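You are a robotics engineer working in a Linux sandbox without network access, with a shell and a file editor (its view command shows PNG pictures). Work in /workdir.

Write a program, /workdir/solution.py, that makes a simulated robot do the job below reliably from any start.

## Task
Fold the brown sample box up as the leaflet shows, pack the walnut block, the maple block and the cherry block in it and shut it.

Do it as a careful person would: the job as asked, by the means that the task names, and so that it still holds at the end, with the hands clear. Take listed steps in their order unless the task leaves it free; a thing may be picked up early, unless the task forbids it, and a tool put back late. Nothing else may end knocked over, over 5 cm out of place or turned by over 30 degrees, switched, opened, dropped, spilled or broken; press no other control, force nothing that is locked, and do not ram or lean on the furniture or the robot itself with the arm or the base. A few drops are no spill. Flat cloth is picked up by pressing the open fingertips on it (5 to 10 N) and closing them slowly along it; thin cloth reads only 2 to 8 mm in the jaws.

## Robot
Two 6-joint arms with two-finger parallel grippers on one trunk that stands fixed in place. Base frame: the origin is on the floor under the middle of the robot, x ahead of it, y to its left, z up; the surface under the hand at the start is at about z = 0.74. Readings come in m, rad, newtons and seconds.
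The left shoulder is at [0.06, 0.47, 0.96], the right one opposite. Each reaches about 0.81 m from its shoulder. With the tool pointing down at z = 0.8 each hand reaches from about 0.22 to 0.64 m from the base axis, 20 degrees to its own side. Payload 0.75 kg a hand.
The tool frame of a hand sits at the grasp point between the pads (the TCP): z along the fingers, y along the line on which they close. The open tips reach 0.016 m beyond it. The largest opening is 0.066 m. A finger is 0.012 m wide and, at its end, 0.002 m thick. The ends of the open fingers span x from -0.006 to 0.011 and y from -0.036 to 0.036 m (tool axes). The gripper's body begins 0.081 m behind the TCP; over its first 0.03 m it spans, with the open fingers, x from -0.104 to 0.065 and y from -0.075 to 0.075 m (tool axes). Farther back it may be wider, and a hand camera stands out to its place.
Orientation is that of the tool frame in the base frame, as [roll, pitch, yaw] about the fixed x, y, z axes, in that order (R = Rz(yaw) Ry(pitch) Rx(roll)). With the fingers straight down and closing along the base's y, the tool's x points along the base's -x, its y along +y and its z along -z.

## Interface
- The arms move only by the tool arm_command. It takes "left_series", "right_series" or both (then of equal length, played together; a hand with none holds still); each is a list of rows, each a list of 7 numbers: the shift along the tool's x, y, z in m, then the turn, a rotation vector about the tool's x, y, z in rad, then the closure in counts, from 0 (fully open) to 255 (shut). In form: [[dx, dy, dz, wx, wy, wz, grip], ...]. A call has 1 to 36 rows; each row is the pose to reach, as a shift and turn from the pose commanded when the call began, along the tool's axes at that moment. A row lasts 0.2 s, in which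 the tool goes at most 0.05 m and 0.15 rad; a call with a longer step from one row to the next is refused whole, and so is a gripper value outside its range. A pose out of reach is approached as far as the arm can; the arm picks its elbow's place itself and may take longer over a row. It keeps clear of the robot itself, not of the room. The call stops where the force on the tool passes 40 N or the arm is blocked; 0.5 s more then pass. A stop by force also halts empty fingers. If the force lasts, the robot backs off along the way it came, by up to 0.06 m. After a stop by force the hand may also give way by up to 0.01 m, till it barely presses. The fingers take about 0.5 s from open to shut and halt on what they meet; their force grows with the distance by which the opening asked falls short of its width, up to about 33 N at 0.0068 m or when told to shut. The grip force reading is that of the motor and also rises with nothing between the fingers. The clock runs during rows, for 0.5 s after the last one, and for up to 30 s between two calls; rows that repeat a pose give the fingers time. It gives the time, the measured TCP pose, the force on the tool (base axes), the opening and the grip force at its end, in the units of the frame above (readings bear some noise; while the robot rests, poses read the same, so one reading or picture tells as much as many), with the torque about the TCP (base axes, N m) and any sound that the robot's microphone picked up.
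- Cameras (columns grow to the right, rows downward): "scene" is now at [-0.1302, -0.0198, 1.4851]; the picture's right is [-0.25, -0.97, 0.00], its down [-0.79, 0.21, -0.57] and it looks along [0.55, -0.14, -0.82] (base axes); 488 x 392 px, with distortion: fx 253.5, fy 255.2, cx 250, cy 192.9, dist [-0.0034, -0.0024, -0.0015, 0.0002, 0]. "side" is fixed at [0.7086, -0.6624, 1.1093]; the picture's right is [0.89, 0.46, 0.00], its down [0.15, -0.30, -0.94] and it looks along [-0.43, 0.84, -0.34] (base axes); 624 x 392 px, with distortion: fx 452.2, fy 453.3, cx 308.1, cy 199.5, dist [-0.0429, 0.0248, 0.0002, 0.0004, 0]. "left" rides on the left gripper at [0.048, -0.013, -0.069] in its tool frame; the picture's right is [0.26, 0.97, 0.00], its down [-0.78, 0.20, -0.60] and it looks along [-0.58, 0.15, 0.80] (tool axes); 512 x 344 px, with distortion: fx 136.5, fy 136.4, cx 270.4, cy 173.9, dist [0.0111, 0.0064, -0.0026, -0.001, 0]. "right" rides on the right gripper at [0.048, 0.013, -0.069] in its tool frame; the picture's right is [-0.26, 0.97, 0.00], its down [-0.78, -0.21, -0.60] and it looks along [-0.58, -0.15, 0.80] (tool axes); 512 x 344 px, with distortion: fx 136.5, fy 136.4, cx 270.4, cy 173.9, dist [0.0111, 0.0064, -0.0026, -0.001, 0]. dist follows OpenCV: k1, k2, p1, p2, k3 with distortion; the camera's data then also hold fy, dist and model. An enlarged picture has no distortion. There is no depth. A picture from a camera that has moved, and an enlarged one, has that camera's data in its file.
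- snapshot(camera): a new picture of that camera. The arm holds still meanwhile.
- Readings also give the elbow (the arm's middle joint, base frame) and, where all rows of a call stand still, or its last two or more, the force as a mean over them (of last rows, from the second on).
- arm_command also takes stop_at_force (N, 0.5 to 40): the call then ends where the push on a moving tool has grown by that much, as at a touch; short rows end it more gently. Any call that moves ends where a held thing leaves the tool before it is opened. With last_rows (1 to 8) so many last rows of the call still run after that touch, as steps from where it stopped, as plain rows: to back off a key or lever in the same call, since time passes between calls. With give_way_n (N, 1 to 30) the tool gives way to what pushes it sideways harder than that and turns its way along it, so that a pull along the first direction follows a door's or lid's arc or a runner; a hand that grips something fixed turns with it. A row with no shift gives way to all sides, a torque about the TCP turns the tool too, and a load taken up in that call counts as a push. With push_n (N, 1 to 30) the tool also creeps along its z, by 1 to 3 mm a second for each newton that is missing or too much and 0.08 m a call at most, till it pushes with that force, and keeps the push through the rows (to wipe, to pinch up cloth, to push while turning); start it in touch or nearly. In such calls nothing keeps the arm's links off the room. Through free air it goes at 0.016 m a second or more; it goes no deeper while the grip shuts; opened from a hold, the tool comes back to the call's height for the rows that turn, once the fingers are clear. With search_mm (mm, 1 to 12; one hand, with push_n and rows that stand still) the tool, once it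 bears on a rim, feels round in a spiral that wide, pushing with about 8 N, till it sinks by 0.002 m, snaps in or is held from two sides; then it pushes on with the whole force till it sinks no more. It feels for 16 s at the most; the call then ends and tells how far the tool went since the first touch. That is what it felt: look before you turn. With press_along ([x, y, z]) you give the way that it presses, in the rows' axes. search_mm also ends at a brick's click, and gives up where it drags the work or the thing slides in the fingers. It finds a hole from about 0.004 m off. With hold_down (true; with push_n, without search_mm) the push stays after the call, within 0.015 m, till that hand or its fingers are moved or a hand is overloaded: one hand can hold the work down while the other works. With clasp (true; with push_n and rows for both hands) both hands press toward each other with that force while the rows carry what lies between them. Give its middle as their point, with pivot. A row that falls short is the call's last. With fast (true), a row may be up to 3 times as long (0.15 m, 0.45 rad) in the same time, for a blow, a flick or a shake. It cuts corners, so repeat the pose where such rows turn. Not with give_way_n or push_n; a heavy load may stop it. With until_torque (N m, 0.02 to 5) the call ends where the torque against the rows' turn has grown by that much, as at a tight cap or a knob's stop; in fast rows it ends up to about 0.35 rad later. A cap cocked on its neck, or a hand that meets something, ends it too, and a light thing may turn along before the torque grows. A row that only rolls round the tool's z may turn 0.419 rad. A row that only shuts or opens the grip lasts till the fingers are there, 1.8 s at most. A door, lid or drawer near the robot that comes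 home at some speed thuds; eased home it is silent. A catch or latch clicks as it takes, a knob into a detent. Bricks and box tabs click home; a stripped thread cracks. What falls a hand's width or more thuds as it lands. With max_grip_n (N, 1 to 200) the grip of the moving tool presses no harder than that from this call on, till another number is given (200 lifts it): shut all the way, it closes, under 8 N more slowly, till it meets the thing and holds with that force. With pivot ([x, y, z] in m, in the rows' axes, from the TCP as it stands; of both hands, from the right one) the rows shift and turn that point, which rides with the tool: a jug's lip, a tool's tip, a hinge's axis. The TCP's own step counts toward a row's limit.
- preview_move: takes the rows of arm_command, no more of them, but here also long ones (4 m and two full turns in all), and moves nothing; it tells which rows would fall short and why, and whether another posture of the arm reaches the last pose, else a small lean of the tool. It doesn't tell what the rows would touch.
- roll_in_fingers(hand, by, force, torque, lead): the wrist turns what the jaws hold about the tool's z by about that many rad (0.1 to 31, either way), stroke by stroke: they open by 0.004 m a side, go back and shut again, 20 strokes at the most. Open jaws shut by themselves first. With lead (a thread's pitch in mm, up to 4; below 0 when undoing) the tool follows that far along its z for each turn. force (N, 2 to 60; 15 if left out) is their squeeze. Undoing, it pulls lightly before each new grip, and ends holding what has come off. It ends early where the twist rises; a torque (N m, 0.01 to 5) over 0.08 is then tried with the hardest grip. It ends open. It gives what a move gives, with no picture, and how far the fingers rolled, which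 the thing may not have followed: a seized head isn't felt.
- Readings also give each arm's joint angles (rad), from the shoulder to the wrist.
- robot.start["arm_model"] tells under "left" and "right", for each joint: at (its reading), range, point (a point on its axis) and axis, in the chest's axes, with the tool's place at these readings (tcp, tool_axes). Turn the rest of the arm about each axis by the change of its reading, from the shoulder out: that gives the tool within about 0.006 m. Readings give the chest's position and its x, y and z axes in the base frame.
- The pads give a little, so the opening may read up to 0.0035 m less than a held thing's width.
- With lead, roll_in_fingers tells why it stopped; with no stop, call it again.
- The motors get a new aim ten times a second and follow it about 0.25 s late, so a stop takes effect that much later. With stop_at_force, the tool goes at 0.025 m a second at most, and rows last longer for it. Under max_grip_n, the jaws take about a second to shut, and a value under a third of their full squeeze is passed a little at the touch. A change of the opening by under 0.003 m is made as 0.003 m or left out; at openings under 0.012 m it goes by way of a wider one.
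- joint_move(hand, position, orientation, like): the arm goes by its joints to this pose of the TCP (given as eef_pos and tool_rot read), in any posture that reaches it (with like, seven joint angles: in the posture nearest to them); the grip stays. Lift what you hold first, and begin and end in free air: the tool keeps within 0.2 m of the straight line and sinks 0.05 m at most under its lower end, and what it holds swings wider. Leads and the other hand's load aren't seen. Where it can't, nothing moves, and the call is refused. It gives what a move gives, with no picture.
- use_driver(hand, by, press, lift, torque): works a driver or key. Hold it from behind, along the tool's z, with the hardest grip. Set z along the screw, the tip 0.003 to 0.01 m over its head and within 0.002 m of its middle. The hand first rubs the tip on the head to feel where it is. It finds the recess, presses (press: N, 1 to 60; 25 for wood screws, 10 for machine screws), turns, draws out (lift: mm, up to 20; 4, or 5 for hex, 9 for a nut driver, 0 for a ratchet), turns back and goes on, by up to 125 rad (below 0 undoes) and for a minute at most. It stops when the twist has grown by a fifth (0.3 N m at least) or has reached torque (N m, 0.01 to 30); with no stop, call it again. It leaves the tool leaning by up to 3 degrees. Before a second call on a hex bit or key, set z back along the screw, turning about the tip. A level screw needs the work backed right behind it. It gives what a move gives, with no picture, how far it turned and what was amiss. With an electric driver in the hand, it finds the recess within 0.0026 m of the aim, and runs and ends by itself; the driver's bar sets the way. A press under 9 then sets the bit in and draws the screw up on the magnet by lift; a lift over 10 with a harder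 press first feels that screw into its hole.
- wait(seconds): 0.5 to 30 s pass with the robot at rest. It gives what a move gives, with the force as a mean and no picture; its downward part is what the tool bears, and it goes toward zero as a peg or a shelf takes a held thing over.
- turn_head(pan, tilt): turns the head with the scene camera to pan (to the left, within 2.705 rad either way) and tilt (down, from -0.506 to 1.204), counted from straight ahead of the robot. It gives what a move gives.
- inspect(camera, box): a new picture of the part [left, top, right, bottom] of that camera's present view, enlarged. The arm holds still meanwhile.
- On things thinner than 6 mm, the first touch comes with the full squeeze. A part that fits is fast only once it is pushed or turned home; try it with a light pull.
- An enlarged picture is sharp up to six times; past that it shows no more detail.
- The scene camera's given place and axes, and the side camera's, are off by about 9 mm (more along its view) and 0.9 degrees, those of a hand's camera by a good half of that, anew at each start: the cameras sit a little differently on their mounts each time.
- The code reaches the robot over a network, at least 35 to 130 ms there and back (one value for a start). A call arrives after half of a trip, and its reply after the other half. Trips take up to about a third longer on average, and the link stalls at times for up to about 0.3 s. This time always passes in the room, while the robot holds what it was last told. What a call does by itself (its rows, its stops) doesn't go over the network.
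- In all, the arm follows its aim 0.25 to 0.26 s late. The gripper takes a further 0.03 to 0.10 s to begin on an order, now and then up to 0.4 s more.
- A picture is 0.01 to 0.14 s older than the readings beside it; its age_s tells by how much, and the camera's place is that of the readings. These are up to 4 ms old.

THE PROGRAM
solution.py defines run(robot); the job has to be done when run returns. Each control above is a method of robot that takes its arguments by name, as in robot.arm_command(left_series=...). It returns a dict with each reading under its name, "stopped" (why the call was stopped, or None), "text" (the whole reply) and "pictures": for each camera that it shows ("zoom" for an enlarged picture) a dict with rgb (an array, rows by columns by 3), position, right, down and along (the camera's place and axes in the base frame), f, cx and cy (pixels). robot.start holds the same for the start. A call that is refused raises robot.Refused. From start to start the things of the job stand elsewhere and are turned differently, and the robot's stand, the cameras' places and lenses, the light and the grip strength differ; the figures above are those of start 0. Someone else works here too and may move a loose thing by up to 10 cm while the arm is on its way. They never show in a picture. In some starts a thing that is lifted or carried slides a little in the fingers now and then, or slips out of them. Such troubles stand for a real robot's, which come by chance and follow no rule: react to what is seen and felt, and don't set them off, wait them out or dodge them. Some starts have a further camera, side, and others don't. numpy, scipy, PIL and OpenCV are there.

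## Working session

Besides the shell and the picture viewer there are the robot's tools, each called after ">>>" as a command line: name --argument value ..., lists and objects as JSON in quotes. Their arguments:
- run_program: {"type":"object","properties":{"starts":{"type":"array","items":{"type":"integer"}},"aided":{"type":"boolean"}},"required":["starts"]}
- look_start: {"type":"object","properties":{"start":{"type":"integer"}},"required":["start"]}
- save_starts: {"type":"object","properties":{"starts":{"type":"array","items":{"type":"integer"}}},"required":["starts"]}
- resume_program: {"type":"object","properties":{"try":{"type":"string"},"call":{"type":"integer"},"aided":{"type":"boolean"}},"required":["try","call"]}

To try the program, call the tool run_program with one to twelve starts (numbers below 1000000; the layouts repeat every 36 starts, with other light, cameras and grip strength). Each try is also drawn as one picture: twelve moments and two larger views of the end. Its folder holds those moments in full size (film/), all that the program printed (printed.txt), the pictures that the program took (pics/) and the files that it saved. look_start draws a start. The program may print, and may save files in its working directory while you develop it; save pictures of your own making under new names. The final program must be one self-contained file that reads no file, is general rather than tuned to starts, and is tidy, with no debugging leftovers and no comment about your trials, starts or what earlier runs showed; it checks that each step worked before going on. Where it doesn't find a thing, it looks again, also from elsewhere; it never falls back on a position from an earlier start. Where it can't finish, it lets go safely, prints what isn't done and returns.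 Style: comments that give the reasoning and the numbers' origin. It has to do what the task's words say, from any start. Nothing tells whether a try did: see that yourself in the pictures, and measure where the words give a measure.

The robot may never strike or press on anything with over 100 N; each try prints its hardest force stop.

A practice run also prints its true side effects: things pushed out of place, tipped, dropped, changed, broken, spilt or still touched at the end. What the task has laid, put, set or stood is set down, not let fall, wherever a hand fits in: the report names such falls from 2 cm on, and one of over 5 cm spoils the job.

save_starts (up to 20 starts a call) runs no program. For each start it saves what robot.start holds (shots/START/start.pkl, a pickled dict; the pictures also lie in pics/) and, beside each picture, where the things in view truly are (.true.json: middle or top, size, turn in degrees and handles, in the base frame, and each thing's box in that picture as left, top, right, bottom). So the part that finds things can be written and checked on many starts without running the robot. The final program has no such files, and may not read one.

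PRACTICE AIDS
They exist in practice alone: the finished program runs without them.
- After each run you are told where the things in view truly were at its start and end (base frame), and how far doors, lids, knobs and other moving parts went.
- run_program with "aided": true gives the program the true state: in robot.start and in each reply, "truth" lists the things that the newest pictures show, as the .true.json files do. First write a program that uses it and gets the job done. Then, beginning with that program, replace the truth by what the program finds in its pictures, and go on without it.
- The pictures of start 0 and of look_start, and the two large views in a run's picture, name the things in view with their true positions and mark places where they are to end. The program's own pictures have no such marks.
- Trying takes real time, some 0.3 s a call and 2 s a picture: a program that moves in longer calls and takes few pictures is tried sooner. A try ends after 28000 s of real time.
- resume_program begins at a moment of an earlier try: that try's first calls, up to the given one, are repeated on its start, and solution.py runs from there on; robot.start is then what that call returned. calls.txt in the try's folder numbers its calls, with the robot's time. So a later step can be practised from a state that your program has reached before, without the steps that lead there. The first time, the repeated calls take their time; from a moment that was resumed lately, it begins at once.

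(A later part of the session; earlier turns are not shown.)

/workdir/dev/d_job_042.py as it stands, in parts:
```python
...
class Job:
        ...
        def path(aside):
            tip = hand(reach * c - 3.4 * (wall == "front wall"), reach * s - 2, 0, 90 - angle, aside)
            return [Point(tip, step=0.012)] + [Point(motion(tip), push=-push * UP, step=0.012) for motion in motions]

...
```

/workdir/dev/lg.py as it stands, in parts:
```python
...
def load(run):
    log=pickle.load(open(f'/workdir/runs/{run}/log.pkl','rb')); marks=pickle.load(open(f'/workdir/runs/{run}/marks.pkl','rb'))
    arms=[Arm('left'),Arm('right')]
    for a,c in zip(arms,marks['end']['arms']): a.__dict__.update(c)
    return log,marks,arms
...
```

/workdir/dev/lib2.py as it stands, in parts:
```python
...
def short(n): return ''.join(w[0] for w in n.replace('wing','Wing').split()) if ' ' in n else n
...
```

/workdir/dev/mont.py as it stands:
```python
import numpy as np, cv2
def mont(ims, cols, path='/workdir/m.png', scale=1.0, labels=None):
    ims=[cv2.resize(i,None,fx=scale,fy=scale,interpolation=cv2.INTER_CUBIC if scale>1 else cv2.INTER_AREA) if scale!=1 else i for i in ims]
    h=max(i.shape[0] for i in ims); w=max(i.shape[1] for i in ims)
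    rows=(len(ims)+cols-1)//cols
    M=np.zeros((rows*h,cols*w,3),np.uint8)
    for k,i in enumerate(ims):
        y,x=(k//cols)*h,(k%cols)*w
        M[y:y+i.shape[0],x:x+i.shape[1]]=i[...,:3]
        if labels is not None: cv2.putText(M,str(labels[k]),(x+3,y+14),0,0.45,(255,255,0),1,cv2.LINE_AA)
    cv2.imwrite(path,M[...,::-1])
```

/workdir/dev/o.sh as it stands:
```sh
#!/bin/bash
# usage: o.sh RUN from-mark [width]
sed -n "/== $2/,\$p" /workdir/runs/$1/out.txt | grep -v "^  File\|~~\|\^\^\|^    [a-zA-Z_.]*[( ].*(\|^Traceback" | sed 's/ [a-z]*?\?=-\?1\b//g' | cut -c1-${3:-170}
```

>>> run_program --starts '[0,1,4,6,7,9]' --aided true

```text
start 0: the program ran to its end; ended at 1101 s after 493 calls; force stops 0; side effects: none; picture: runs/043_start0/film.png
truly, at the start (base frame, m): brown sample box middle [0.28, 0.019, 0.741], turned -29.0 degrees; walnut block middle [0.555, 0.149, 0.749], turned -113.0 degrees; brown sample box inside top [0.28, 0.02, 0.743], turned -29.0 degrees; maple block middle [0.445, -0.095, 0.749], turned -111.0 degrees; cherry block middle [0.454, -0.217, 0.749], turned -141.0 degrees; brown sample box back wall middle [0.33, 0.11, 0.741], turned to -0.0 degrees (shut 90.0, open 0.0); brown sample box right back ear middle [0.421, 0.06, 0.741], turned to 0.0 degrees (shut 90.0, open 0.0); brown sample box lid middle [0.377, 0.197, 0.741], turned to 0.0 degrees (shut 90.0, open 0.0); brown sample box left back ear middle [0.238, 0.16, 0.741], turned to 0.0 degrees (shut 90.0, open 0.0); brown sample box right lid wing middle [0.461, 0.154, 0.741], turned to 0.0 degrees (shut 90.0, open 0.0); brown sample box right side middle [0.371, -0.031, 0.741], turned to 0.0 degrees (shut 90.0, open 0.0); brown sample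 box left lid wing middle [0.296, 0.245, 0.741], turned to 0.0 degrees (shut 90.0, open 0.0); brown sample box left side middle [0.188, 0.069, 0.741], turned to 0.0 degrees (shut 90.0, open 0.0); brown sample box right front ear middle [0.319, -0.125, 0.741], turned to -0.0 degrees (shut 90.0, open 0.0); brown sample box lid flap middle [0.423, 0.28, 0.741], turned to 0.0 degrees (shut 90.0, open 0.0); brown sample box front wall middle [0.229, -0.072, 0.741], turned to -0.0 degrees (shut 90.0, open 0.0)
truly, at the end (base frame, m): brown sample box middle [0.385, 0.016, 0.741], turned -1.0 degrees; walnut block middle [0.431, 0.017, 0.752], turned 89.0 degrees; brown sample box inside top [0.385, 0.017, 0.743], turned -1.0 degrees; maple block middle [0.338, 0.016, 0.752], turned -91.0 degrees; cherry block middle [0.386, 0.019, 0.752], turned -90.0 degrees; brown sample box left back ear middle [0.33, 0.095, 0.763], turned to 89.4 degrees (shut 90.0, open 0.0); brown sample box back wall middle [0.386, 0.098, 0.764], turned to 87.2 degrees (shut 90.0, open 0.0); brown sample box wall top middle [0.384, -0.063, 0.787], turned to 90.1 degrees (shut 90.0, open 0.0); brown sample box right back ear middle [0.442, 0.094, 0.764], turned to 89.4 degrees (shut 90.0, open 0.0); brown sample box left front ear middle [0.332, -0.062, 0.763], turned to 89.6 degrees (shut 90.0, open 0.0); brown sample box front wall middle [0.384, -0.066, 0.764], turned to 89.4 degrees (shut 90.0, open 0.0); brown sample box inner wall middle [0.385, -0.059, 0.764], turned to 89.0 degrees (shut 90.0, open 0.0); brown sample box lid flap middle [0.385, -0.054, 0.769], turned to 86.9 degrees (shut 90.0, open 0.0); brown sample box right front ear middle [0.438, -0.063, 0.764], turned to 89.6 degrees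 (shut 90.0, open 0.0)
truly, parts that move: brown sample box back wall turns from 90 (shut) to 0 (open) degrees: -0 at the start, -2.6 to 90.6 on the way, 87.2 at the end; brown sample box right back ear turns from 90 (shut) to 0 (open) degrees: 0 at the start, -26.3 to 164.2 on the way, 89.4 at the end; brown sample box lid turns from 90 (shut) to 0 (open) degrees: 0 at the start, -2.4 to 92.5 on the way, 92.5 at the end; brown sample box left back ear turns from 90 (shut) to 0 (open) degrees: 0 at the start, -27.9 to 161.7 on the way, 89.4 at the end; brown sample box right lid wing turns from 90 (shut) to 0 (open) degrees: 0 at the start, 0 to 172 on the way, 101.1 at the end; brown sample box right side turns from 90 (shut) to 0 (open) degrees: 0 at the start, 0 to 145.4 on the way, 89.7 at the end; brown sample box left lid wing turns from 90 (shut) to 0 (open) degrees: 0 at the start, 0 to 169.8 on the way, 101.4 at the end; brown sample box left side turns from 90 (shut) to 0 (open) degrees: 0 at the start, 0 to 146.3 on the way, 91.2 at the end
real s 1119 calls 493

start 1: the program ran to its end; ended at 620 s after 286 calls; force stops 0; side effects: none; picture: runs/043_start1/film.png
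truly, at the start (base frame, m): brown sample box middle [0.334, -0.082, 0.741], turned 2.0 degrees; walnut block middle [0.494, 0.182, 0.749], turned 78.0 degrees; brown sample box inside top [0.334, -0.081, 0.743], turned 2.0 degrees; maple block middle [0.54, -0.078, 0.749], turned 50.0 degrees; cherry block middle [0.526, -0.229, 0.749], turned 152.0 degrees; brown sample box back wall middle [0.33, 0.022, 0.741], turned to -0.0 degrees (shut 90.0, open 0.0); brown sample box lid middle [0.327, 0.121, 0.741], turned to 0.0 degrees (shut 90.0, open 0.0); brown sample box right back ear middle [0.434, 0.025, 0.741], turned to 0.0 degrees (shut 90.0, open 0.0); brown sample box right lid wing middle [0.421, 0.127, 0.741], turned to 0.0 degrees (shut 90.0, open 0.0); brown sample box left lid wing middle [0.233, 0.121, 0.741], turned to 0.0 degrees (shut 90.0, open 0.0); brown sample box left back ear middle [0.226, 0.018, 0.741], turned to 0.0 degrees (shut 90.0, open 0.0); brown sample box lid flap middle [0.324, 0.215, 0.741], turned to 0.0 degrees (shut 90.0, open 0.0); brown sample box right side middle [0.438, -0.079, 0.741], turned to 0.0 degrees (shut 90.0, open 0.0); brown sample box left side middle [0.23, -0.086, 0.741], turned to 0.0 degrees (shut 90.0, open 0.0); brown sample box front wall middle [0.337, -0.187, 0.741], turned to -0.0 degrees (shut 90.0, open 0.0); brown sample box wall top middle [0.338, -0.212, 0.741], turned to -0.0 degrees (shut 90.0, open 0.0)
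truly, at the end (base frame, m): brown sample box middle [0.387, -0.099, 0.742], turned -2.0 degrees; walnut block middle [0.518, -0.344, 0.749], turned 179.0 degrees; brown sample box inside top [0.387, -0.098, 0.743], turned -2.0 degrees; maple block middle [0.392, -0.431, 0.749], turned -1.0 degrees; cherry block middle [0.392, -0.349, 0.749], turned 180.0 degrees; brown sample box inner wall middle [0.384, -0.191, 0.798], turned to 29.7 degrees (shut 90.0, open 0.0); brown sample box wall top middle [0.383, -0.208, 0.78], turned to 56.2 degrees (shut 90.0, open 0.0); brown sample box front wall middle [0.383, -0.195, 0.759], turned to 50.8 degrees (shut 90.0, open 0.0); brown sample box left front ear middle [0.332, -0.175, 0.763], turned to 89.7 degrees (shut 90.0, open 0.0); brown sample box lid flap middle [0.4, 0.198, 0.742], turned to 0.2 degrees (shut 90.0, open 0.0); brown sample box right front ear middle [0.438, -0.18, 0.765], turned to 88.4 degrees (shut 90.0, open 0.0); brown sample box left side middle [0.307, -0.096, 0.764], turned to 91.7 degrees (shut 90.0, open 0.0); brown sample box left lid wing middle [0.302, 0.111, 0.742], turned to 1.3 degrees (shut 90.0, open 0.0); brown sample box lid middle [0.396, 0.104, 0.742], turned to -0.3 degrees (shut 90.0, open 0.0); brown sample box right side middle [0.47, -0.103, 0.764], turned to 87.9 degrees (shut 90.0, open 0.0); brown sample box right lid wing middle [0.49, 0.103, 0.742], turned to 1.2 degrees (shut 90.0, open 0.0)
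truly, parts that move: brown sample box back wall turns from 90 (shut) to 0 (open) degrees: -0 at the start, -0.1 to 12.9 on the way, 2.7 at the end; brown sample box lid turns from 90 (shut) to 0 (open) degrees: 0 at the start, -0.3 to 2.6 on the way, -0.3 at the end; brown sample box right back ear turns from 90 (shut) to 0 (open) degrees: 0 at the start, -27.9 to 163 on the way, 92.8 at the end; brown sample box right lid wing turns from 90 (shut) to 0 (open) degrees: 0 at the start, 0 to 3.8 on the way, 1.2 at the end; brown sample box left lid wing turns from 90 (shut) to 0 (open) degrees: 0 at the start, 0 to 3.1 on the way, 1.3 at the end; brown sample box left back ear turns from 90 (shut) to 0 (open) degrees: 0 at the start, -56.3 to 163.2 on the way, 93.2 at the end; brown sample box lid flap turns from 90 (shut) to 0 (open) degrees: 0 at the start, 0 to 0.2 on the way, 0.2 at the end; brown sample box right side turns from 90 (shut) to 0 (open) degrees: 0 at the start, 0 to 146.5 on the way, 87.9 at the end
real s 643 calls 286

start 4: the program ran to its end; ended at 1130 s after 497 calls; force stops 0; side effects: none; picture: runs/043_start4/film.png
truly, at the start (base frame, m): brown sample box middle [0.264, -0.061, 0.741], turned -15.0 degrees; walnut block middle [0.512, 0.217, 0.749], turned 42.0 degrees; brown sample box inside top [0.264, -0.059, 0.743], turned -15.0 degrees; maple block middle [0.496, 0.022, 0.749], turned 152.0 degrees; cherry block middle [0.481, -0.134, 0.749], turned 167.0 degrees; brown sample box right side middle [0.364, -0.088, 0.741], turned to 0.0 degrees (shut 90.0, open 0.0); brown sample box right front ear middle [0.336, -0.191, 0.741], turned to -0.0 degrees (shut 90.0, open 0.0); brown sample box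 lid middle [0.318, 0.135, 0.741], turned to 0.0 degrees (shut 90.0, open 0.0); brown sample box front wall middle [0.236, -0.161, 0.741], turned to -0.0 degrees (shut 90.0, open 0.0); brown sample box right lid wing middle [0.409, 0.113, 0.741], turned to 0.0 degrees (shut 90.0, open 0.0); brown sample box back wall middle [0.291, 0.04, 0.741], turned to -0.0 degrees (shut 90.0, open 0.0); brown sample box wall top middle [0.229, -0.186, 0.741], turned to -0.0 degrees (shut 90.0, open 0.0); brown sample box right back ear middle [0.391, 0.012, 0.741], turned to 0.0 degrees (shut 90.0, open 0.0); brown sample box lid flap middle [0.343, 0.226, 0.741], turned to 0.0 degrees (shut 90.0, open 0.0); brown sample box inner wall middle [0.222, -0.211, 0.741], turned to 0.0 degrees (shut 90.0, open 0.0); brown sample box left lid wing middle [0.227, 0.163, 0.741], turned to 0.0 degrees (shut 90.0, open 0.0)
truly, at the end (base frame, m): brown sample box middle [0.383, 0.006, 0.741], turned -2.0 degrees; walnut block middle [0.429, 0.002, 0.752], turned 87.0 degrees; brown sample box inside top [0.384, 0.008, 0.743], turned -2.0 degrees; maple block middle [0.333, 0.014, 0.752], turned -92.0 degrees; cherry block middle [0.382, 0.011, 0.752], turned -92.0 degrees; brown sample box left back ear middle [0.33, 0.086, 0.764], turned to 89.4 degrees (shut 90.0, open 0.0); brown sample box back wall middle [0.386, 0.089, 0.764], turned to 87.3 degrees (shut 90.0, open 0.0); brown sample box wall top middle [0.381, -0.072, 0.787], turned to 87.8 degrees (shut 90.0, open 0.0); brown sample box right back ear middle [0.442, 0.083, 0.764], turned to 89.4 degrees (shut 90.0, open 0.0); brown sample box left front ear middle [0.328, -0.071, 0.764], turned to 89.6 degrees (shut 90.0, open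 0.0); brown sample box front wall middle [0.381, -0.076, 0.764], turned to 89.3 degrees (shut 90.0, open 0.0); brown sample box inner wall middle [0.381, -0.069, 0.765], turned to 91.3 degrees (shut 90.0, open 0.0); brown sample box lid flap middle [0.381, -0.064, 0.767], turned to 86.2 degrees (shut 90.0, open 0.0); brown sample box right front ear middle [0.434, -0.074, 0.764], turned to 89.6 degrees (shut 90.0, open 0.0); brown sample box lid middle [0.384, 0.013, 0.786], turned to 93.4 degrees (shut 90.0, open 0.0)
truly, parts that move: brown sample box right side turns from 90 (shut) to 0 (open) degrees: 0 at the start, 0 to 144.8 on the way, 89.3 at the end; brown sample box right front ear turns from 90 (shut) to 0 (open) degrees: -0 at the start, -24.6 to 160.7 on the way, 89.6 at the end; brown sample box lid turns from 90 (shut) to 0 (open) degrees: 0 at the start, -2.5 to 93.4 on the way, 93.4 at the end; brown sample box front wall turns from 90 (shut) to 0 (open) degrees: -0 at the start, -0 to 90.9 on the way, 89.3 at the end; brown sample box right lid wing turns from 90 (shut) to 0 (open) degrees: 0 at the start, 0 to 165.6 on the way, 96.3 at the end; brown sample box back wall turns from 90 (shut) to 0 (open) degrees: -0 at the start, -2.7 to 90.6 on the way, 87.3 at the end; brown sample box wall top turns from 90 (shut) to 0 (open) degrees: -0 at the start, -0 to 98.4 on the way, 87.8 at the end; brown sample box right back ear turns from 90 (shut) to 0 (open) degrees: 0 at the start, -24.6 to 163.6 on the way, 89.4 at the end
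real s 1127 calls 497

start 6: the program ran to its end; ended at 650 s after 290 calls; force stops 0; side effects: sample box front is still touched; sample box inner is still touched; sample box right side is still touched; picture: runs/043_start6/film.png
truly, at the start (base frame, m): brown sample box middle [0.304, 0.015, 0.741], turned -20.0 degrees; walnut block middle [0.526, 0.192, 0.749], turned 70.0 degrees; brown sample box inside top [0.305, 0.017, 0.743], turned -20.0 degrees; maple block middle [0.524, 0.056, 0.749], turned -168.0 degrees; cherry block middle [0.576, -0.135, 0.749], turned -18.0 degrees; brown sample box right front ear middle [0.366, -0.121, 0.741], turned to -0.0 degrees (shut 90.0, open 0.0); brown sample box front wall middle [0.269, -0.083, 0.741], turned to -0.0 degrees (shut 90.0, open 0.0); brown sample box wall top middle [0.26, -0.107, 0.741], turned to -0.0 degrees (shut 90.0, open 0.0); brown sample box inner wall middle [0.251, -0.131, 0.741], turned to 0.0 degrees (shut 90.0, open 0.0); brown sample box right side middle [0.402, -0.02, 0.741], turned to 0.0 degrees (shut 90.0, open 0.0); brown sample box lid middle [0.373, 0.206, 0.741], turned to 0.0 degrees (shut 90.0, open 0.0); brown sample box left front ear middle [0.17, -0.05, 0.741], turned to -0.0 degrees (shut 90.0, open 0.0); brown sample box left lid wing middle [0.286, 0.241, 0.741], turned to 0.0 degrees (shut 90.0, open 0.0); brown sample box lid flap middle [0.405, 0.295, 0.741], turned to 0.0 degrees (shut 90.0, open 0.0); brown sample box back wall middle [0.34, 0.113, 0.741], turned to -0.0 degrees (shut 90.0, open 0.0); brown sample box right lid wing middle [0.463, 0.177, 0.741], turned to 0.0 degrees (shut 90.0, open 0.0)
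truly, at the end (base frame, m): brown sample box middle [0.287, -0.339, 0.965], turned 1.0 degrees; walnut block middle [0.401, -0.431, 0.749], turned 179.0 degrees; brown sample box inside top [0.286, -0.337, 0.966], turned 1.0 degrees; maple block middle [0.53, -0.342, 0.749], turned -2.0 degrees; cherry block middle [0.398, -0.351, 0.749], turned 179.0 degrees; brown sample box right front ear middle [0.324, -0.413, 1.016], turned to 89.5 degrees (shut 90.0, open 0.0); brown sample box inner wall middle [0.273, -0.396, 1.0], turned to 51.8 degrees (shut 90.0, open 0.0); brown sample box front wall middle [0.275, -0.418, 0.997], turned to 87.4 degrees (shut 90.0, open 0.0); brown sample box wall top middle [0.266, -0.412, 1.017], turned to 89.2 degrees (shut 90.0, open 0.0); brown sample box right side middle [0.353, -0.334, 1.017], turned to 90.7 degrees (shut 90.0, open 0.0); brown sample box left front ear middle [0.227, -0.414, 0.976], turned to 89.5 degrees (shut 90.0, open 0.0); brown sample box right back ear middle [0.333, -0.259, 0.995], turned to 92.2 degrees (shut 90.0, open 0.0); brown sample box left side middle [0.203, -0.337, 0.954], turned to 91.4 degrees (shut 90.0, open 0.0); brown sample box left back ear middle [0.23, -0.261, 0.952], turned to 93.5 degrees (shut 90.0, open 0.0); brown sample box back wall middle [0.291, -0.236, 0.949], turned to -1.2 degrees (shut 90.0, open 0.0); brown sample box lid middle [0.296, -0.139, 0.933], turned to -0.4 degrees (shut 90.0, open 0.0)
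truly, parts that move: brown sample box right front ear turns from 90 (shut) to 0 (open) degrees: -0 at the start, -27.9 to 163.8 on the way, 89.5 at the end; brown sample box front wall turns from 90 (shut) to 0 (open) degrees: -0 at the start, -0 to 90.6 on the way, 87.4 at the end; brown sample box wall top turns from 90 (shut) to 0 (open) degrees: -0 at the start, -0 to 98.3 on the way, 89.2 at the end; brown sample box inner wall turns from 90 (shut) to 0 (open) degrees: 0 at the start, -1.5 to 56.2 on the way, 51.8 at the end; brown sample box right side turns from 90 (shut) to 0 (open) degrees: 0 at the start, 0 to 146.4 on the way, 90.7 at the end; brown sample box lid turns from 90 (shut) to 0 (open) degrees: 0 at the start, -0.4 to 2.5 on the way, -0.4 at the end; brown sample box left front ear turns from 90 (shut) to 0 (open) degrees: -0 at the start, -54.2 to 161.9 on the way, 89.5 at the end; brown sample box left lid wing turns from 90 (shut) to 0 (open) degrees: 0 at the start, 0 to 3 on the way, 1.4 at the end
real s 666 calls 290

start 7: the program ran to its end; ended at 711 s after 338 calls; force stops 0; side effects: sample box front is still touched; sample box inner is still touched; picture: runs/043_start7/film.png
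truly, at the start (base frame, m): brown sample box middle [0.33, 0.088, 0.741], turned 9.0 degrees; walnut block middle [0.491, 0.333, 0.749], turned -2.0 degrees; brown sample box inside top [0.329, 0.09, 0.743], turned 9.0 degrees; maple block middle [0.527, 0.207, 0.749], turned -79.0 degrees; cherry block middle [0.539, 0.007, 0.749], turned -150.0 degrees; brown sample box left front ear middle [0.244, -0.034, 0.741], turned to -0.0 degrees (shut 90.0, open 0.0); brown sample box front wall middle [0.346, -0.015, 0.741], turned to -0.0 degrees (shut 90.0, open 0.0); brown sample box wall top middle [0.35, -0.04, 0.741], turned to -0.0 degrees (shut 90.0, open 0.0); brown sample box inner wall middle [0.355, -0.065, 0.741], turned to 0.0 degrees (shut 90.0, open 0.0); brown sample box left side middle [0.227, 0.072, 0.741], turned to 0.0 degrees (shut 90.0, open 0.0); brown sample box right front ear middle [0.449, -0.001, 0.741], turned to -0.0 degrees (shut 90.0, open 0.0); brown sample box right lid wing middle [0.39, 0.307, 0.741], turned to 0.0 degrees (shut 90.0, open 0.0); brown sample box lid middle [0.297, 0.289, 0.741], turned to 0.0 degrees (shut 90.0, open 0.0); brown sample box right side middle [0.433, 0.105, 0.741], turned to 0.0 degrees (shut 90.0, open 0.0); brown sample box lid flap middle [0.282, 0.382, 0.741], turned to 0.0 degrees (shut 90.0, open 0.0); brown sample box left back ear middle [0.211, 0.174, 0.741], turned to 0.0 degrees (shut 90.0, open 0.0)
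truly, at the end (base frame, m): brown sample box middle [0.269, -0.342, 0.982], turned -1.0 degrees; walnut block middle [0.526, -0.383, 0.749], turned 0.0 degrees; brown sample box inside top [0.269, -0.34, 0.983], turned -1.0 degrees; maple block middle [0.651, -0.305, 0.749], turned -1.0 degrees; cherry block middle [0.399, -0.352, 0.749], turned 179.0 degrees; brown sample box right front ear middle [0.321, -0.419, 1.01], turned to 89.4 degrees (shut 90.0, open 0.0); brown sample box inner wall middle [0.268, -0.401, 1.017], turned to 52.4 degrees (shut 90.0, open 0.0); brown sample box front wall middle [0.268, -0.423, 1.011], turned to 86.1 degrees (shut 90.0, open 0.0); brown sample box wall top middle [0.268, -0.419, 1.033], turned to 83.8 degrees (shut 90.0, open 0.0); brown sample box right side middle [0.351, -0.341, 1.004], turned to 89.9 degrees (shut 90.0, open 0.0); brown sample box left front ear middle [0.216, -0.417, 1.009], turned to 89.5 degrees (shut 90.0, open 0.0); brown sample box right back ear middle [0.327, -0.264, 0.998], turned to 91.8 degrees (shut 90.0, open 0.0); brown sample box left side middle [0.189, -0.339, 1.004], turned to 91.7 degrees (shut 90.0, open 0.0); brown sample box left back ear middle [0.215, -0.262, 0.997], turned to 91.9 degrees (shut 90.0, open 0.0); brown sample box back wall middle [0.271, -0.238, 0.973], turned to -1.5 degrees (shut 90.0, open 0.0); brown sample box lid middle [0.273, -0.139, 0.962], turned to -0.5 degrees (shut 90.0, open 0.0)
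truly, parts that move: brown sample box left front ear turns from 90 (shut) to 0 (open) degrees: -0 at the start, -58.3 to 162.2 on the way, 89.5 at the end; brown sample box front wall turns from 90 (shut) to 0 (open) degrees: -0 at the start, -0 to 90.4 on the way, 86.1 at the end; brown sample box wall top turns from 90 (shut) to 0 (open) degrees: -0 at the start, -0 to 97.9 on the way, 83.8 at the end; brown sample box inner wall turns from 90 (shut) to 0 (open) degrees: 0 at the start, -1.5 to 62.2 on the way, 52.4 at the end; brown sample box left side turns from 90 (shut) to 0 (open) degrees: 0 at the start, 0 to 154.3 on the way, 91.7 at the end; brown sample box right front ear turns from 90 (shut) to 0 (open) degrees: -0 at the start, -26.8 to 167.4 on the way, 89.4 at the end; brown sample box right lid wing turns from 90 (shut) to 0 (open) degrees: 0 at the start, 0 to 4 on the way, 1.2 at the end; brown sample box lid turns from 90 (shut) to 0 (open) degrees: 0 at the start, -0.5 to 2.4 on the way, -0.5 at the end
real s 735 calls 338

start 9: the program ran to its end; ended at 1181 s after 537 calls; force stops 0; side effects: none; picture: runs/043_start9/film.png
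truly, at the start (base frame, m): brown sample box middle [0.314, 0.177, 0.741], turned 17.0 degrees; walnut block middle [0.529, 0.312, 0.749], turned 109.0 degrees; brown sample box inside top [0.314, 0.178, 0.743], turned 17.0 degrees; maple block middle [0.514, 0.168, 0.749], turned -90.0 degrees; cherry block middle [0.512, -0.017, 0.749], turned 89.0 degrees; brown sample box right back ear middle [0.384, 0.306, 0.741], turned to 0.0 degrees (shut 90.0, open 0.0); brown sample box right lid wing middle [0.345, 0.401, 0.741], turned to 0.0 degrees (shut 90.0, open 0.0); brown sample box back wall middle [0.284, 0.276, 0.741], turned to -0.0 degrees (shut 90.0, open 0.0); brown sample box inner wall middle [0.359, 0.028, 0.741], turned to 0.0 degrees (shut 90.0, open 0.0); brown sample box wall top middle [0.352, 0.052, 0.741], turned to -0.0 degrees (shut 90.0, open 0.0); brown sample box lid middle [0.256, 0.371, 0.741], turned to 0.0 degrees (shut 90.0, open 0.0); brown sample box right side middle [0.414, 0.207, 0.741], turned to 0.0 degrees (shut 90.0, open 0.0); brown sample box front wall middle [0.344, 0.077, 0.741], turned to -0.0 degrees (shut 90.0, open 0.0); brown sample box left front ear middle [0.245, 0.044, 0.741], turned to -0.0 degrees (shut 90.0, open 0.0); brown sample box right front ear middle [0.444, 0.104, 0.741], turned to -0.0 degrees (shut 90.0, open 0.0); brown sample box lid flap middle [0.228, 0.462, 0.741], turned to 0.0 degrees (shut 90.0, open 0.0)
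truly, at the end (base frame, m): brown sample box middle [0.384, 0.01, 0.741], turned -1.0 degrees; walnut block middle [0.43, 0.013, 0.752], turned -91.0 degrees; brown sample box inside top [0.384, 0.012, 0.743], turned -1.0 degrees; maple block middle [0.338, 0.017, 0.752], turned 88.0 degrees; cherry block middle [0.385, 0.013, 0.752], turned -91.0 degrees; brown sample box left back ear middle [0.33, 0.089, 0.763], turned to 91.7 degrees (shut 90.0, open 0.0); brown sample box back wall middle [0.385, 0.093, 0.764], turned to 87.5 degrees (shut 90.0, open 0.0); brown sample box wall top middle [0.383, -0.068, 0.787], turned to 86.3 degrees (shut 90.0, open 0.0); brown sample box left front ear middle [0.331, -0.067, 0.764], turned to 89.6 degrees (shut 90.0, open 0.0); brown sample box right back ear middle [0.441, 0.087, 0.764], turned to 92.2 degrees (shut 90.0, open 0.0); brown sample box front wall middle [0.383, -0.071, 0.764], turned to 89.4 degrees (shut 90.0, open 0.0); brown sample box inner wall middle [0.383, -0.064, 0.765], turned to 92.8 degrees (shut 90.0, open 0.0); brown sample box lid flap middle [0.383, -0.06, 0.767], turned to 86.5 degrees (shut 90.0, open 0.0); brown sample box right front ear middle [0.436, -0.069, 0.764], turned to 89.6 degrees (shut 90.0, open 0.0)
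truly, parts that move: brown sample box right back ear turns from 90 (shut) to 0 (open) degrees: 0 at the start, -25.6 to 164.1 on the way, 92.2 at the end; brown sample box right lid wing turns from 90 (shut) to 0 (open) degrees: 0 at the start, 0 to 172 on the way, 101.2 at the end; brown sample box back wall turns from 90 (shut) to 0 (open) degrees: -0 at the start, -2.6 to 90.6 on the way, 87.5 at the end; brown sample box inner wall turns from 90 (shut) to 0 (open) degrees: 0 at the start, -1.5 to 109.3 on the way, 92.8 at the end; brown sample box wall top turns from 90 (shut) to 0 (open) degrees: -0 at the start, -0 to 98 on the way, 86.3 at the end; brown sample box lid turns from 90 (shut) to 0 (open) degrees: 0 at the start, -2 to 93.2 on the way, 93.2 at the end; brown sample box right side turns from 90 (shut) to 0 (open) degrees: 0 at the start, 0 to 145.2 on the way, 90.5 at the end; brown sample box front wall turns from 90 (shut) to 0 (open) degrees: -0 at the start, -0 to 90.8 on the way, 89.4 at the end
real s 1204 calls 537
```

```bash
cd /workdir; for s in 1 6 7; do echo "#### $s"; dev/o.sh 043_start$s ears 200 | head -40; done
```

```text
#### 1
== ears
    look 171 [0.38, -0.043] y-1 t0 
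    look 177 [0.378, -0.042] y-1 t0 ns=86
    look 186 near front ear [0.378, -0.041] y-1 t0 nfe=95
    look 192 [0.374, -0.042] y-1 t0 fs=85
    look 201 far front ear [0.374, -0.041] y-1 t0 ffe=92
    look 216 near back ear [0.374, -0.041] y-2 t0 nbe=94
    look 231 far back ear [0.371, -0.041] y-2 t0 fbe?=93
MARK ears 231 t 506
== front_up
    look 240 [0.381, -0.042] y-1 t0 
    look 254 front wall [0.383, -0.044] y-1 t0 wt=7 iw=-2
    look 268 front wall [0.383, -0.046] y-1 t0 fw=38 wt=12
MARK front_up 268 t 582
== front_roll
  ! 276 front_roll ['stopped in row 12 (right hand): the held thing left the tool; the commanded pose is now the measured one']
setback: stopped in row 12 (right hand): the held thing left the tool; the commanded pose is now the measured one
    look 286 inner wall [0.387, -0.099] y-2 t0 fw=51 wt=56 iw=30 bw?=3 fs=88 ns=92 ffe=88 nfe=90
    self.until("inner wall", 80, self.roll_over, -0.04,)
<run_path>.Trouble: the inner wall does not stay folded
MARK end 286 t 620
#### 6
== ears
    look 184 [0.392, -0.042] y0 t0 
    look 190 [0.392, -0.042] y0 t0 ns=86
    look 199 near front ear [0.392, -0.04] y0 t0 nfe=93
    look 205 [0.39, -0.04] y0 t0 fs=86
    look 214 far front ear [0.389, -0.039] y-1 t0 ffe=94
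    look 229 near back ear [0.39, -0.041] y-1 t0 nbe?=94
    look 244 far back ear [0.388, -0.042] y0 t0 fbe?=92
MARK ears 244 t 551
== front_up
    look 258 front wall [0.389, -0.042] y0 t0 wt=4
    look 272 front wall [0.39, -0.042] y0 t0 fw=38 wt=14
MARK front_up 272 t 611
== front_roll
  ! 280 front_roll ['stopped in row 12 (right hand): the held thing left the tool; the commanded pose is now the measured one']
setback: stopped in row 12 (right hand): the held thing left the tool; the commanded pose is now the measured one
    look 290 inner wall [0.287, -0.339] y1 t24 fw=87 wt=89 iw=52 fs=91 ns=91 ffe=90 nfe=90
    self.until("inner wall", 80, self.roll_over, -0.04,)
<run_path>.Trouble: the inner wall does not stay folded
MARK end 290 t 650
#### 7
== ears
    look 232 [0.384, -0.041] y-1 t0 
    look 238 [0.383, -0.04] y-1 t0 ns=86
    look 247 near front ear [0.383, -0.038] y0 t0 nfe=93
    look 253 [0.381, -0.04] y0 t0 fs=85
    look 262 far front ear [0.383, -0.042] y0 t0 ffe=96
    look 277 near back ear [0.382, -0.041] y0 t0 nbe?=92
    look 292 far back ear [0.382, -0.041] y0 t0 fbe?=92
MARK ears 292 t 612
== front_up
    look 306 front wall [0.383, -0.042] y0 t0 wt=7
    look 320 front wall [0.384, -0.044] y0 t0 fw=36 wt=15
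MARK front_up 320 t 672
== front_roll
  ! 328 front_roll ['stopped in row 12 (right hand): the held thing left the tool; the commanded pose is now the measured one']
setback: stopped in row 12 (right hand): the held thing left the tool; the commanded pose is now the measured one
    look 338 inner wall [0.269, -0.342] y-1 t4 fw=86 wt=84 iw=52 fs=90 ns=92 ffe=89 nfe=90
    self.until("inner wall", 80, self.roll_over, -0.04,)
<run_path>.Trouble: the inner wall does not stay folded
MARK end 338 t 710
```

```bash
cd /workdir && for s in 0 4 9 1 6 7; do echo "#### $s"; grep -i "setback\|cal \|^G \|leaflet\|  !" runs/043_start$s/out.txt | cut -c1-170; done; dev/o.sh 043_start9 far_side 150
```

```text
#### 0
cal 15 chi max 1.0 moved [0. 0.]
G [-0.705 -2.802  0.     0.     0.    -7.14 ]
leaflet [ 0.58  -0.197  0.217] edge -0.545
  ! 305 front_roll ['heard: click, click']
#### 4
cal 14 chi max 1.2 moved [0. 0.]
G [3.772 5.687 0.    0.    0.    0.351]
leaflet [ 0.634 -0.233  0.199] edge -0.545
  ! 299 front_roll ['heard: click, click']
#### 9
cal 15 chi max 1.1 moved [0. 0.]
G [ 4.299 -1.343  0.     0.     0.     3.895]
leaflet [ 0.586 -0.035  0.385] edge -0.395
  ! 316 front_roll ['heard: click, click']
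#### 1
cal 16 chi max 1.0 moved [0. 0.]
G [8.468 0.178 0.    0.    0.    0.295]
leaflet [ 0.616 -0.26   0.181] edge -0.545
setback: the cherry block is not in the fingers
  ! 276 front_roll ['stopped in row 12 (right hand): the held thing left the tool; the commanded pose is now the measured one']
setback: stopped in row 12 (right hand): the held thing left the tool; the commanded pose is now the measured one
#### 6
cal 16 chi max 0.9 moved [0. 0.]
G [-3.319 -2.503  0.     0.     0.     6.921]
leaflet [0.586 0.091 0.43 ] edge -0.475
  ! 280 front_roll ['stopped in row 12 (right hand): the held thing left the tool; the commanded pose is now the measured one']
setback: stopped in row 12 (right hand): the held thing left the tool; the commanded pose is now the measured one
#### 7
cal 15 chi max 1.3 moved [0. 0.]
G [ 4.93  -1.357  0.     0.     0.     6.31 ]
leaflet [ 0.61  -0.041  0.394] edge -0.465
  ! 49 clear_table ['stopped in row 6 (right hand): the held thing left the tool; the commanded pose is now the measured one']
setback: stopped in row 6 (right hand): the held thing left the tool; the commanded pose is now the measured one
  ! 99 clear_table ['stopped in row 6 (left hand): the held thing left the tool; the commanded pose is now the measured one']
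setback: stopped in row 6 (left hand): the held thing left the tool; the commanded pose is now the measured one
  ! 113 clear_table ['stopped in row 9 (left hand): the held thing left the tool; the commanded pose is now the measured one']
setback: stopped in row 9 (left hand): the held thing left the tool; the commanded pose is now the measured one
  ! 328 front_roll ['stopped in row 12 (right hand): the held thing left the tool; the commanded pose is now the measured one']
setback: stopped in row 12 (right hand): the held thing left the tool; the commanded pose is now the measured one
== far_side
    look 135 [0.395, -0.08] y5 t0 
    look 142 [0.39, -0.107] y0 t0 
    look 155 far side [0.393, -0.107] y1 t0 fs=10
    look 170 far side [0.39, -0.11] y-1 t0 fs=87 ffe=-12 fbe?=-12
MARK far_side 170 t 327
== near_side
    look 181 near side [0.389, -0.114] y-2 t0 ns=11
    look 190 [0.383, -0.109] y0 t0 
    look 205 near side [0.387, -0.111] y1 t0 ns=94 nfe=-37 nbe?=-37
MARK near_side 205 t 432
== ears
    look 214 [0.385, -0.038] y0 t0 
    look 220 [0.385, -0.039] y0 t0 ns=87
    look 229 near front ear [0.386, -0.039] y0 t0 nfe=94
    look 244 far front ear [0.384, -0.038] y-1 t0 ffe=93
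    look 250 [0.384, -0.037] y0 t0 ns=85
    look 259 near back ear [0.384, -0.037] y0 t0 nbe=92
    look 274 far back ear [0.383, -0.037] y0 t0 fbe?=94
MARK ears 274 t 585
== front_up
    look 288 front wall [0.384, -0.039] y0 t0 wt=6
    look 302 front wall [0.385, -0.042] y0 t0 fw=37 wt=13
MARK front_up 302 t 644
== front_roll
  ! 316 front_roll ['heard: click, click']
    look 321 inner wall [0.386, -0.044] y0 t0 fw=89 wt=88 iw=91 fs?=89 ns=91 ffe=90 nfe=90
MARK front_roll 321 t 688
== wings
    look 330 [0.387, -0.107] y1 t0 
    look 341 near wing [0.386, -0.107] y1 t0 fs=91 nW=8
    look 352 far wing [0.388, -0.109] y1 t0 fW=8
    look 367 near wing [0.387, -0.109] y-2 t0 nW=44
    look 382 near wing [0.386, -0.107] y-3 t0 nW=103
    look 391 [0.386, -0.109] y0 t0 
    look 406 far wing [0.39, -0.105] y2 t0 fW=101
MARK wings 406 t 890
== flap
    look 415 [0.386, -0.123] y0 t0 
    look 426 flap [0.389, -0.124] y1 t0 wt=86 iw=93 flap=9
    look 440 flap [0.386, -0.125] y-1 t0 flap=68
MARK flap 440 t 960
== back_wall
    look 449 [0.387, 0.015] y0 t0 
    look 462 back wall [0.388, 0.017] y0 t0 bw=15
    look 473 back wall [0.388, 0.017] y0 t0 bw=42 lid=6
MARK back_wall 473 t 1034
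== pack
      held w r w35.1 [ 1. -1.  2.] 0
      held w r w34.9 [-0. -0.  2.] 0
      held w r w34.9 [-0. -1.  2.] 0
      held m r w34.9 [ 2. -1.  5.] 0
      held m r w34.9 [-1.  2.  5.] 0
      held m r w34.9 [-0.  2.  5.] 0
      held c r w34.9 [ 2. -1.  3.] 0
      held c r w34.9 [-0. -0.  4.] 0
      held c r w34.9 [-1.  0.  4.] 0
MARK pack 520 t 1104
== shut
    look 537 lid [0.384, 0.01] y-1 t0 bw=88 lid?=93 flap=86
MARK shut 537 t 1181
MARK end 537 t 1181
```

```bash
cd /workdir && for s in 1 7; do echo "### $s"; sed -n '/== clear_table/,/MARK clear_table/p' runs/043_start$s/out.txt | cut -c1-170; done; python3 dev/lg.py 043_start6 r "front wall" 273 290 | cut -c1-170; python3 dev/lg.py 043_start9 r "front wall" 303 318 | cut -c1-170
```

```text
### 1
== clear_table
    blocks 43 [('w', 0.502, 0.182, 0.749, 78), ('m', 0.548, -0.078, 0.749, 50), ('c', 0.535, -0.229, 0.749, 152)]
      held c r w0.0 [ 53. -59.   7.] 0
setback: the cherry block is not in the fingers
    blocks 53 [('w', 0.502, 0.182, 0.749, 78), ('m', 0.548, -0.078, 0.749, 50), ('c', 0.585, -0.287, 0.749, 154)]
      held c r w35.0 [ 2. -1.  4.] 0
      held c r w35.0 [ 1. -1. -0.] 2
    blocks 65 [('w', 0.502, 0.182, 0.749, 78), ('m', 0.548, -0.078, 0.749, 50), ('c', 0.401, -0.349, 0.749, -180)]
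      held m r w35.0 [1. 1. 5.] 0
      held m r w35.0 [ 2. -1.  6.] 0
    blocks 77 [('w', 0.502, 0.182, 0.749, 78), ('m', 0.401, -0.431, 0.749, -1), ('c', 0.401, -0.349, 0.749, -180)]
      held w l w35.0 [2. 1. 1.] 0
      held w l w35.0 [0. 2. 1.] 0
    blocks 89 [('w', 0.499, 0.001, 0.749, 91), ('m', 0.401, -0.431, 0.749, -1), ('c', 0.401, -0.349, 0.749, -180)]
      held w r w35.0 [-1.  0.  5.] 0
      held w r w35.0 [-3.  0.  7.] 1
    blocks 101 [('w', 0.527, -0.344, 0.749, 179), ('m', 0.401, -0.431, 0.749, -1), ('c', 0.401, -0.349, 0.749, -180)]
MARK clear_table 101 t 154
### 7
== clear_table
    blocks 43 [('w', 0.494, 0.335, 0.749, -2), ('m', 0.531, 0.209, 0.749, -79), ('c', 0.544, 0.009, 0.749, -150)]
      held c r w35.0 [-0. -1. -1.] 0
  ! 49 clear_table ['stopped in row 6 (right hand): the held thing left the tool; the commanded pose is now the measured one']
      held c r w0.0 [-23.  66. -35.] 0
setback: stopped in row 6 (right hand): the held thing left the tool; the commanded pose is now the measured one
    blocks 57 [('w', 0.494, 0.335, 0.749, -2), ('m', 0.531, 0.209, 0.749, -79), ('c', 0.544, 0.004, 0.749, -149)]
      held c r w35.0 [ 1.  0. -3.] 0
      held c r w35.0 [ 0. -1. -6.] 2
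    blocks 69 [('w', 0.494, 0.335, 0.749, -2), ('m', 0.531, 0.209, 0.749, -79), ('c', 0.406, -0.351, 0.749, 179)]
      held w l w35.0 [4. 1. 1.] 0
      held w l w35.0 [4. 0. 2.] 0
    blocks 81 [('w', 0.382, 0.001, 0.752, -1), ('m', 0.531, 0.209, 0.749, -79), ('c', 0.406, -0.351, 0.749, 179)]
      held w r w35.0 [ 4. -1.  4.] 0
      held w r w35.0 [ 4. -0.  4.] 0
    blocks 93 [('w', 0.533, -0.381, 0.749, 0), ('m', 0.531, 0.209, 0.749, -79), ('c', 0.406, -0.351, 0.749, 179)]
      held m l w35.0 [-1.  0.  2.] 0
  ! 99 clear_table ['stopped in row 6 (left hand): the held thing left the tool; the commanded pose is now the measured one']
      held m l w0.0 [  5.  21. -27.] 0
setback: stopped in row 6 (left hand): the held thing left the tool; the commanded pose is now the measured one
    blocks 107 [('w', 0.533, -0.381, 0.749, 0), ('m', 0.53, 0.21, 0.749, -79), ('c', 0.406, -0.351, 0.749, 179)]
      held m l w35.0 [-0.  0.  1.] 0
  ! 113 clear_table ['stopped in row 9 (left hand): the held thing left the tool; the commanded pose is now the measured one']
      held m l w0.0 [ 18.  36. -31.] 0
setback: stopped in row 9 (left hand): the held thing left the tool; the commanded pose is now the measured one
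    blocks 121 [('w', 0.533, -0.381, 0.749, 0), ('m', 0.506, 0.162, 0.749, -60), ('c', 0.406, -0.351, 0.749, 179)]
      held m l w35.0 [-0.  0.  3.] 0
      held m l w35.0 [0. 1. 3.] 0
    blocks 133 [('w', 0.533, -0.381, 0.749, 0), ('m', 0.38, 0.002, 0.752, 0), ('c', 0.406, -0.351, 0.749, 179)]
      held m r w35.0 [ 1. -0.  0.] 0
      held m r w35.0 [-0. -1. -1.] 1
    blocks 145 [('w', 0.533, -0.381, 0.749, 0), ('m', 0.658, -0.302, 0.749, -1), ('c', 0.406, -0.351, 0.749, 179)]
MARK clear_table 145 t 226
277 7 in [ 85.6 118.7] out [123.3 105.2] w 40.0 cmd 40.1 g 0.1 F [-12.5  -6.6   2.6] M [-0.14, 0.34, 0.16]
278 36 in [ 6.  77.8] out [43.3 64.1] w 39.8 cmd 40.1 g 0.0 F [-14.8 -11.1   1.9] M [0.22, -0.36, -0.16]
279 10 in [-34.8  42.9] out [ 3.  29.2] w 40.2 cmd 40.1 g 0.6 F [-12.1  -9.2   8.1] M [-0.05, 0.21, 0.08]
280 12 in [-25.1   7. ] out [1.7 7. ] w 26.8 cmd 27.4 g 1.2 F [0.8 0.1 0.6] M [0.03, -0.02, 0.01]
284 4 in [-31.3   6.9] out [6.9 6.8] w 38.2 cmd 38.8 g 4.7 F [13.6 14.2 -7.7] M [-0.37, 0.3, -0.05]
285 5 in [-33.8  51.8] out [ 4.2 51.3] w 38.0 cmd 38.8 g 3.8 F [ -1.9  -2.1 -10.3] M [0.22, -0.35, 0.03]
286 7 in [-33.1 121. ] out [  4.9 120.5] w 38.0 cmd 38.8 g 4.2 F [-0.9 -1.  -9.2] M [0.16, -0.39, 0.02]
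289 16 in [255.8 257.5] out [293.8 257.6] w 38.0 cmd 38.8 g 4.2 F [12.7  4.5  1.4] M [0.02, -0.37, -0.02]
307 7 in [ 87.5 116.1] out [124.9 102.5] w 39.8 cmd 40.1 g 0.0 F [-11.1  -5.6   3. ] M [-0.18, 0.37, 0.16]
308 36 in [ 6.5 77.9] out [43.4 64.2] w 39.4 cmd 40.1 g 0.1 F [-11.7 -10.7   1.6] M [0.26, -0.39, -0.18]
309 10 in [-35.8  40.8] out [ 1.6 27.2] w 39.8 cmd 40.1 g 0.0 F [-10.8  -8.2   7.8] M [0.01, 0.35, 0.01]
310 12 in [-28.    6.1] out [0.1 6. ] w 28.1 cmd 27.4 g 1.1 F [2.4 5.5 7.4] M [-0.23, 0.34, -0.11]
311 6 in [-8.   7.3] out [0.5 7.3] w 8.5 cmd 0.0 g 19.3 F [12.5 18.  -8.2] M [-0.17, 0.32, -0.08]
312 6 in [-8.1  7.4] out [0.8 7.4] w 8.9 cmd 0.0 g 9.3 F [ 4.6  6.1 -0.2] M [-0.27, 0.42, -0.12]
317 6 in [-7.3  7.2] out [1.9 7.3] w 9.2 cmd 0.0 g 5.7 F [-11.8  -8.5  -2.3] M [0.22, -0.38, -0.02]
318 3 in [-17.6   7.2] out [12.5  7.3] w 30.1 cmd 30.0 g 0.0 F [ 1.1  1.8 -0.5] M [-0.02, -0.04, -0.01]
```

```bash
cd /workdir && cat > dev/sum.py <<'E'
import sys,glob,os
sys.path.insert(0,'/workdir/dev')
from lg import *
for run in sorted(glob.glob('/workdir/runs/'+sys.argv[1]+'*')):
    run=os.path.basename(run); log,marks,arms=load(run); out=[]
    for e in log:
        if e['why'] and e['why'][0]=='look' and e['why'][1] and e['extra'] and e['r'].get('pictures') and 'zoom' in e['r']['pictures']:
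            t=e['extra']['truth']; n=e['why'][1][0]; out.append('%s%.0f'%(short(n),t[n]['now']))
        if e['r'].get('stopped'): out.append('STOP%d'%e['n'])
    print(run,' '.join(out))
E
python3 dev/sum.py 043; python3 dev/lg.py 043_start9 r "front wall" 275 302 | cut -c1-150; grep -n "def front_up" -A12 dev/d_job_042.py
```

```text
043_start0 fs10 fs87 ns11 ns87 nfe93 ffe94 nbe92 fbe94 fw1 fw35 fw39 iw88 nW8 fW8 nW102 fW101 flap9 flap68 bw15 bw42 lid92
043_start1 fs9 fs88 ns11 ns92 nfe95 ffe92 nbe94 fbe93 fw0 fw38 STOP276 iw30
043_start4 fs10 fs86 ns11 ns88 nfe96 ffe92 nbe93 fbe94 fw0 fw38 iw90 nW8 fW8 nW99 fW97 flap9 flap66 bw15 bw42 lid93
043_start6 fs10 fs87 ns11 ns92 nfe93 ffe94 nbe94 fbe92 fw0 fw38 STOP280 iw52
043_start7 STOP49 STOP99 STOP113 fs9 fs87 ns11 ns92 nfe93 ffe96 nbe92 fbe92 fw0 fw36 STOP328 iw52
043_start9 fs10 fs87 ns11 ns94 nfe94 ffe93 nbe92 fbe94 fw0 fw37 iw91 nW8 fW8 nW44 nW103 fW101 flap9 flap68 bw15 bw42 lid93
279 8 in [35.6 92.9] out [101.  84.] w 66.0 cmd 66.0 g 0.1 F [-8.6 -7.6  2.7] M [-0.35, 0.3, 0.15]
280 10 in [33.5  7.6] out [98.8 -1.7] w 66.0 cmd 66.0 g 0.1 F [ 0.7  1.  13.4] M [-0.43, -0.09, -0.04]
281 6 in [38.7  6.7] out [98.3 -1.5] w 60.1 cmd 44.0 g 6.5 F [ -4.9 -15.3  17.2] M [-0.9, 0.51, -0.1]
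282 31 in [-48.7  87.7] out [-5.5 81.3] w 43.7 cmd 44.0 g 0.2 F [-10.7 -12.3   0.3] M [0.37, -0.26, -0.06]
283 8 in [13.3 74.5] out [56.6 68.4] w 43.7 cmd 44.0 g 0.1 F [11.5 10.8 -4.8] M [-0.35, 0.31, 0.05]
284 2 in [ 6.3 76.6] out [71.3 67.2] w 65.7 cmd 66.0 g 0.0 F [11.5 10.8 -5. ] M [-0.32, 0.29, 0.06]
285 4 in [ 7.1 93.9] out [72.2 84.7] w 65.7 cmd 66.0 g 0.0 F [-0.7 -0.5 -7.7] M [0.36, -0.29, -0.05]
287 15 in [248.5 258.6] out [314.2 258.7] w 65.7 cmd 66.0 g 0.0 F [11.9  4.9  1.1] M [0.23, -0.41, -0.02]
293 7 in [35.8 97.7] out [100.9  88.8] w 65.7 cmd 66.0 g 0.1 F [-9.2 -7.9  1.7] M [-0.33, 0.29, 0.15]
294 10 in [33.9  7.6] out [98.7 -1.6] w 65.5 cmd 66.0 g 0.1 F [-3.7 -5.  13.8] M [-0.39, 0.31, -0.1]
295 6 in [37.7  6.6] out [95.6 -1.6] w 58.5 cmd 44.0 g 4.7 F [ -6.7 -15.2  15.8] M [-0.74, 0.11, 0.1]
296 31 in [-46.9  88.5] out [-3.4 82.1] w 43.9 cmd 44.0 g 0.6 F [-11.3 -13.7   2.6] M [0.35, -0.24, -0.07]
297 8 in [12.4 73.6] out [55.6 67.4] w 43.7 cmd 44.0 g 0.1 F [11.5 12.5 -4.2] M [-0.33, 0.3, 0.07]
298 2 in [ 5.3 76.6] out [70.3 67.4] w 65.7 cmd 66.0 g 0.3 F [11.7 12.3 -4.4] M [-0.23, 0.42, -0.03]
299 4 in [ 7. 96.] out [72.  86.6] w 65.7 cmd 66.0 g 0.0 F [ 2.1  0.9 -7.8] M [0.38, -0.28, -0.06]
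301 15 in [244.4 258.5] out [310.1 258.3] w 65.7 cmd 66.0 g 0.1 F [11.7  4.3  2. ] M [0.2, -0.42, -0.04]
487:    def front_up(self):
488-        self.shift_box(-0.04)
489-        self.look()
490-        for grip in (7, 9):
491-            if self.box.angles["front wall"] < 35:
492-                self.sweep("front wall", self.right, (0, 45), 0, 92, depth=FRONT, grip=grip)
493-                self.retire(*self.arms)
494-                self.look()
495-        self.until("front wall", 5, lambda: self.tip_over("front wall", (0, -100), self.left, "near side", 40, 32, 0.5))
496-        self.until("front wall", 35, lambda: self.sweep("front wall", self.right, (0, 45), 0, 92, depth=FRONT))
497-
498-    def front_roll(self):
499-        self.until("inner wall", 75, self.roll_over, 1)
```

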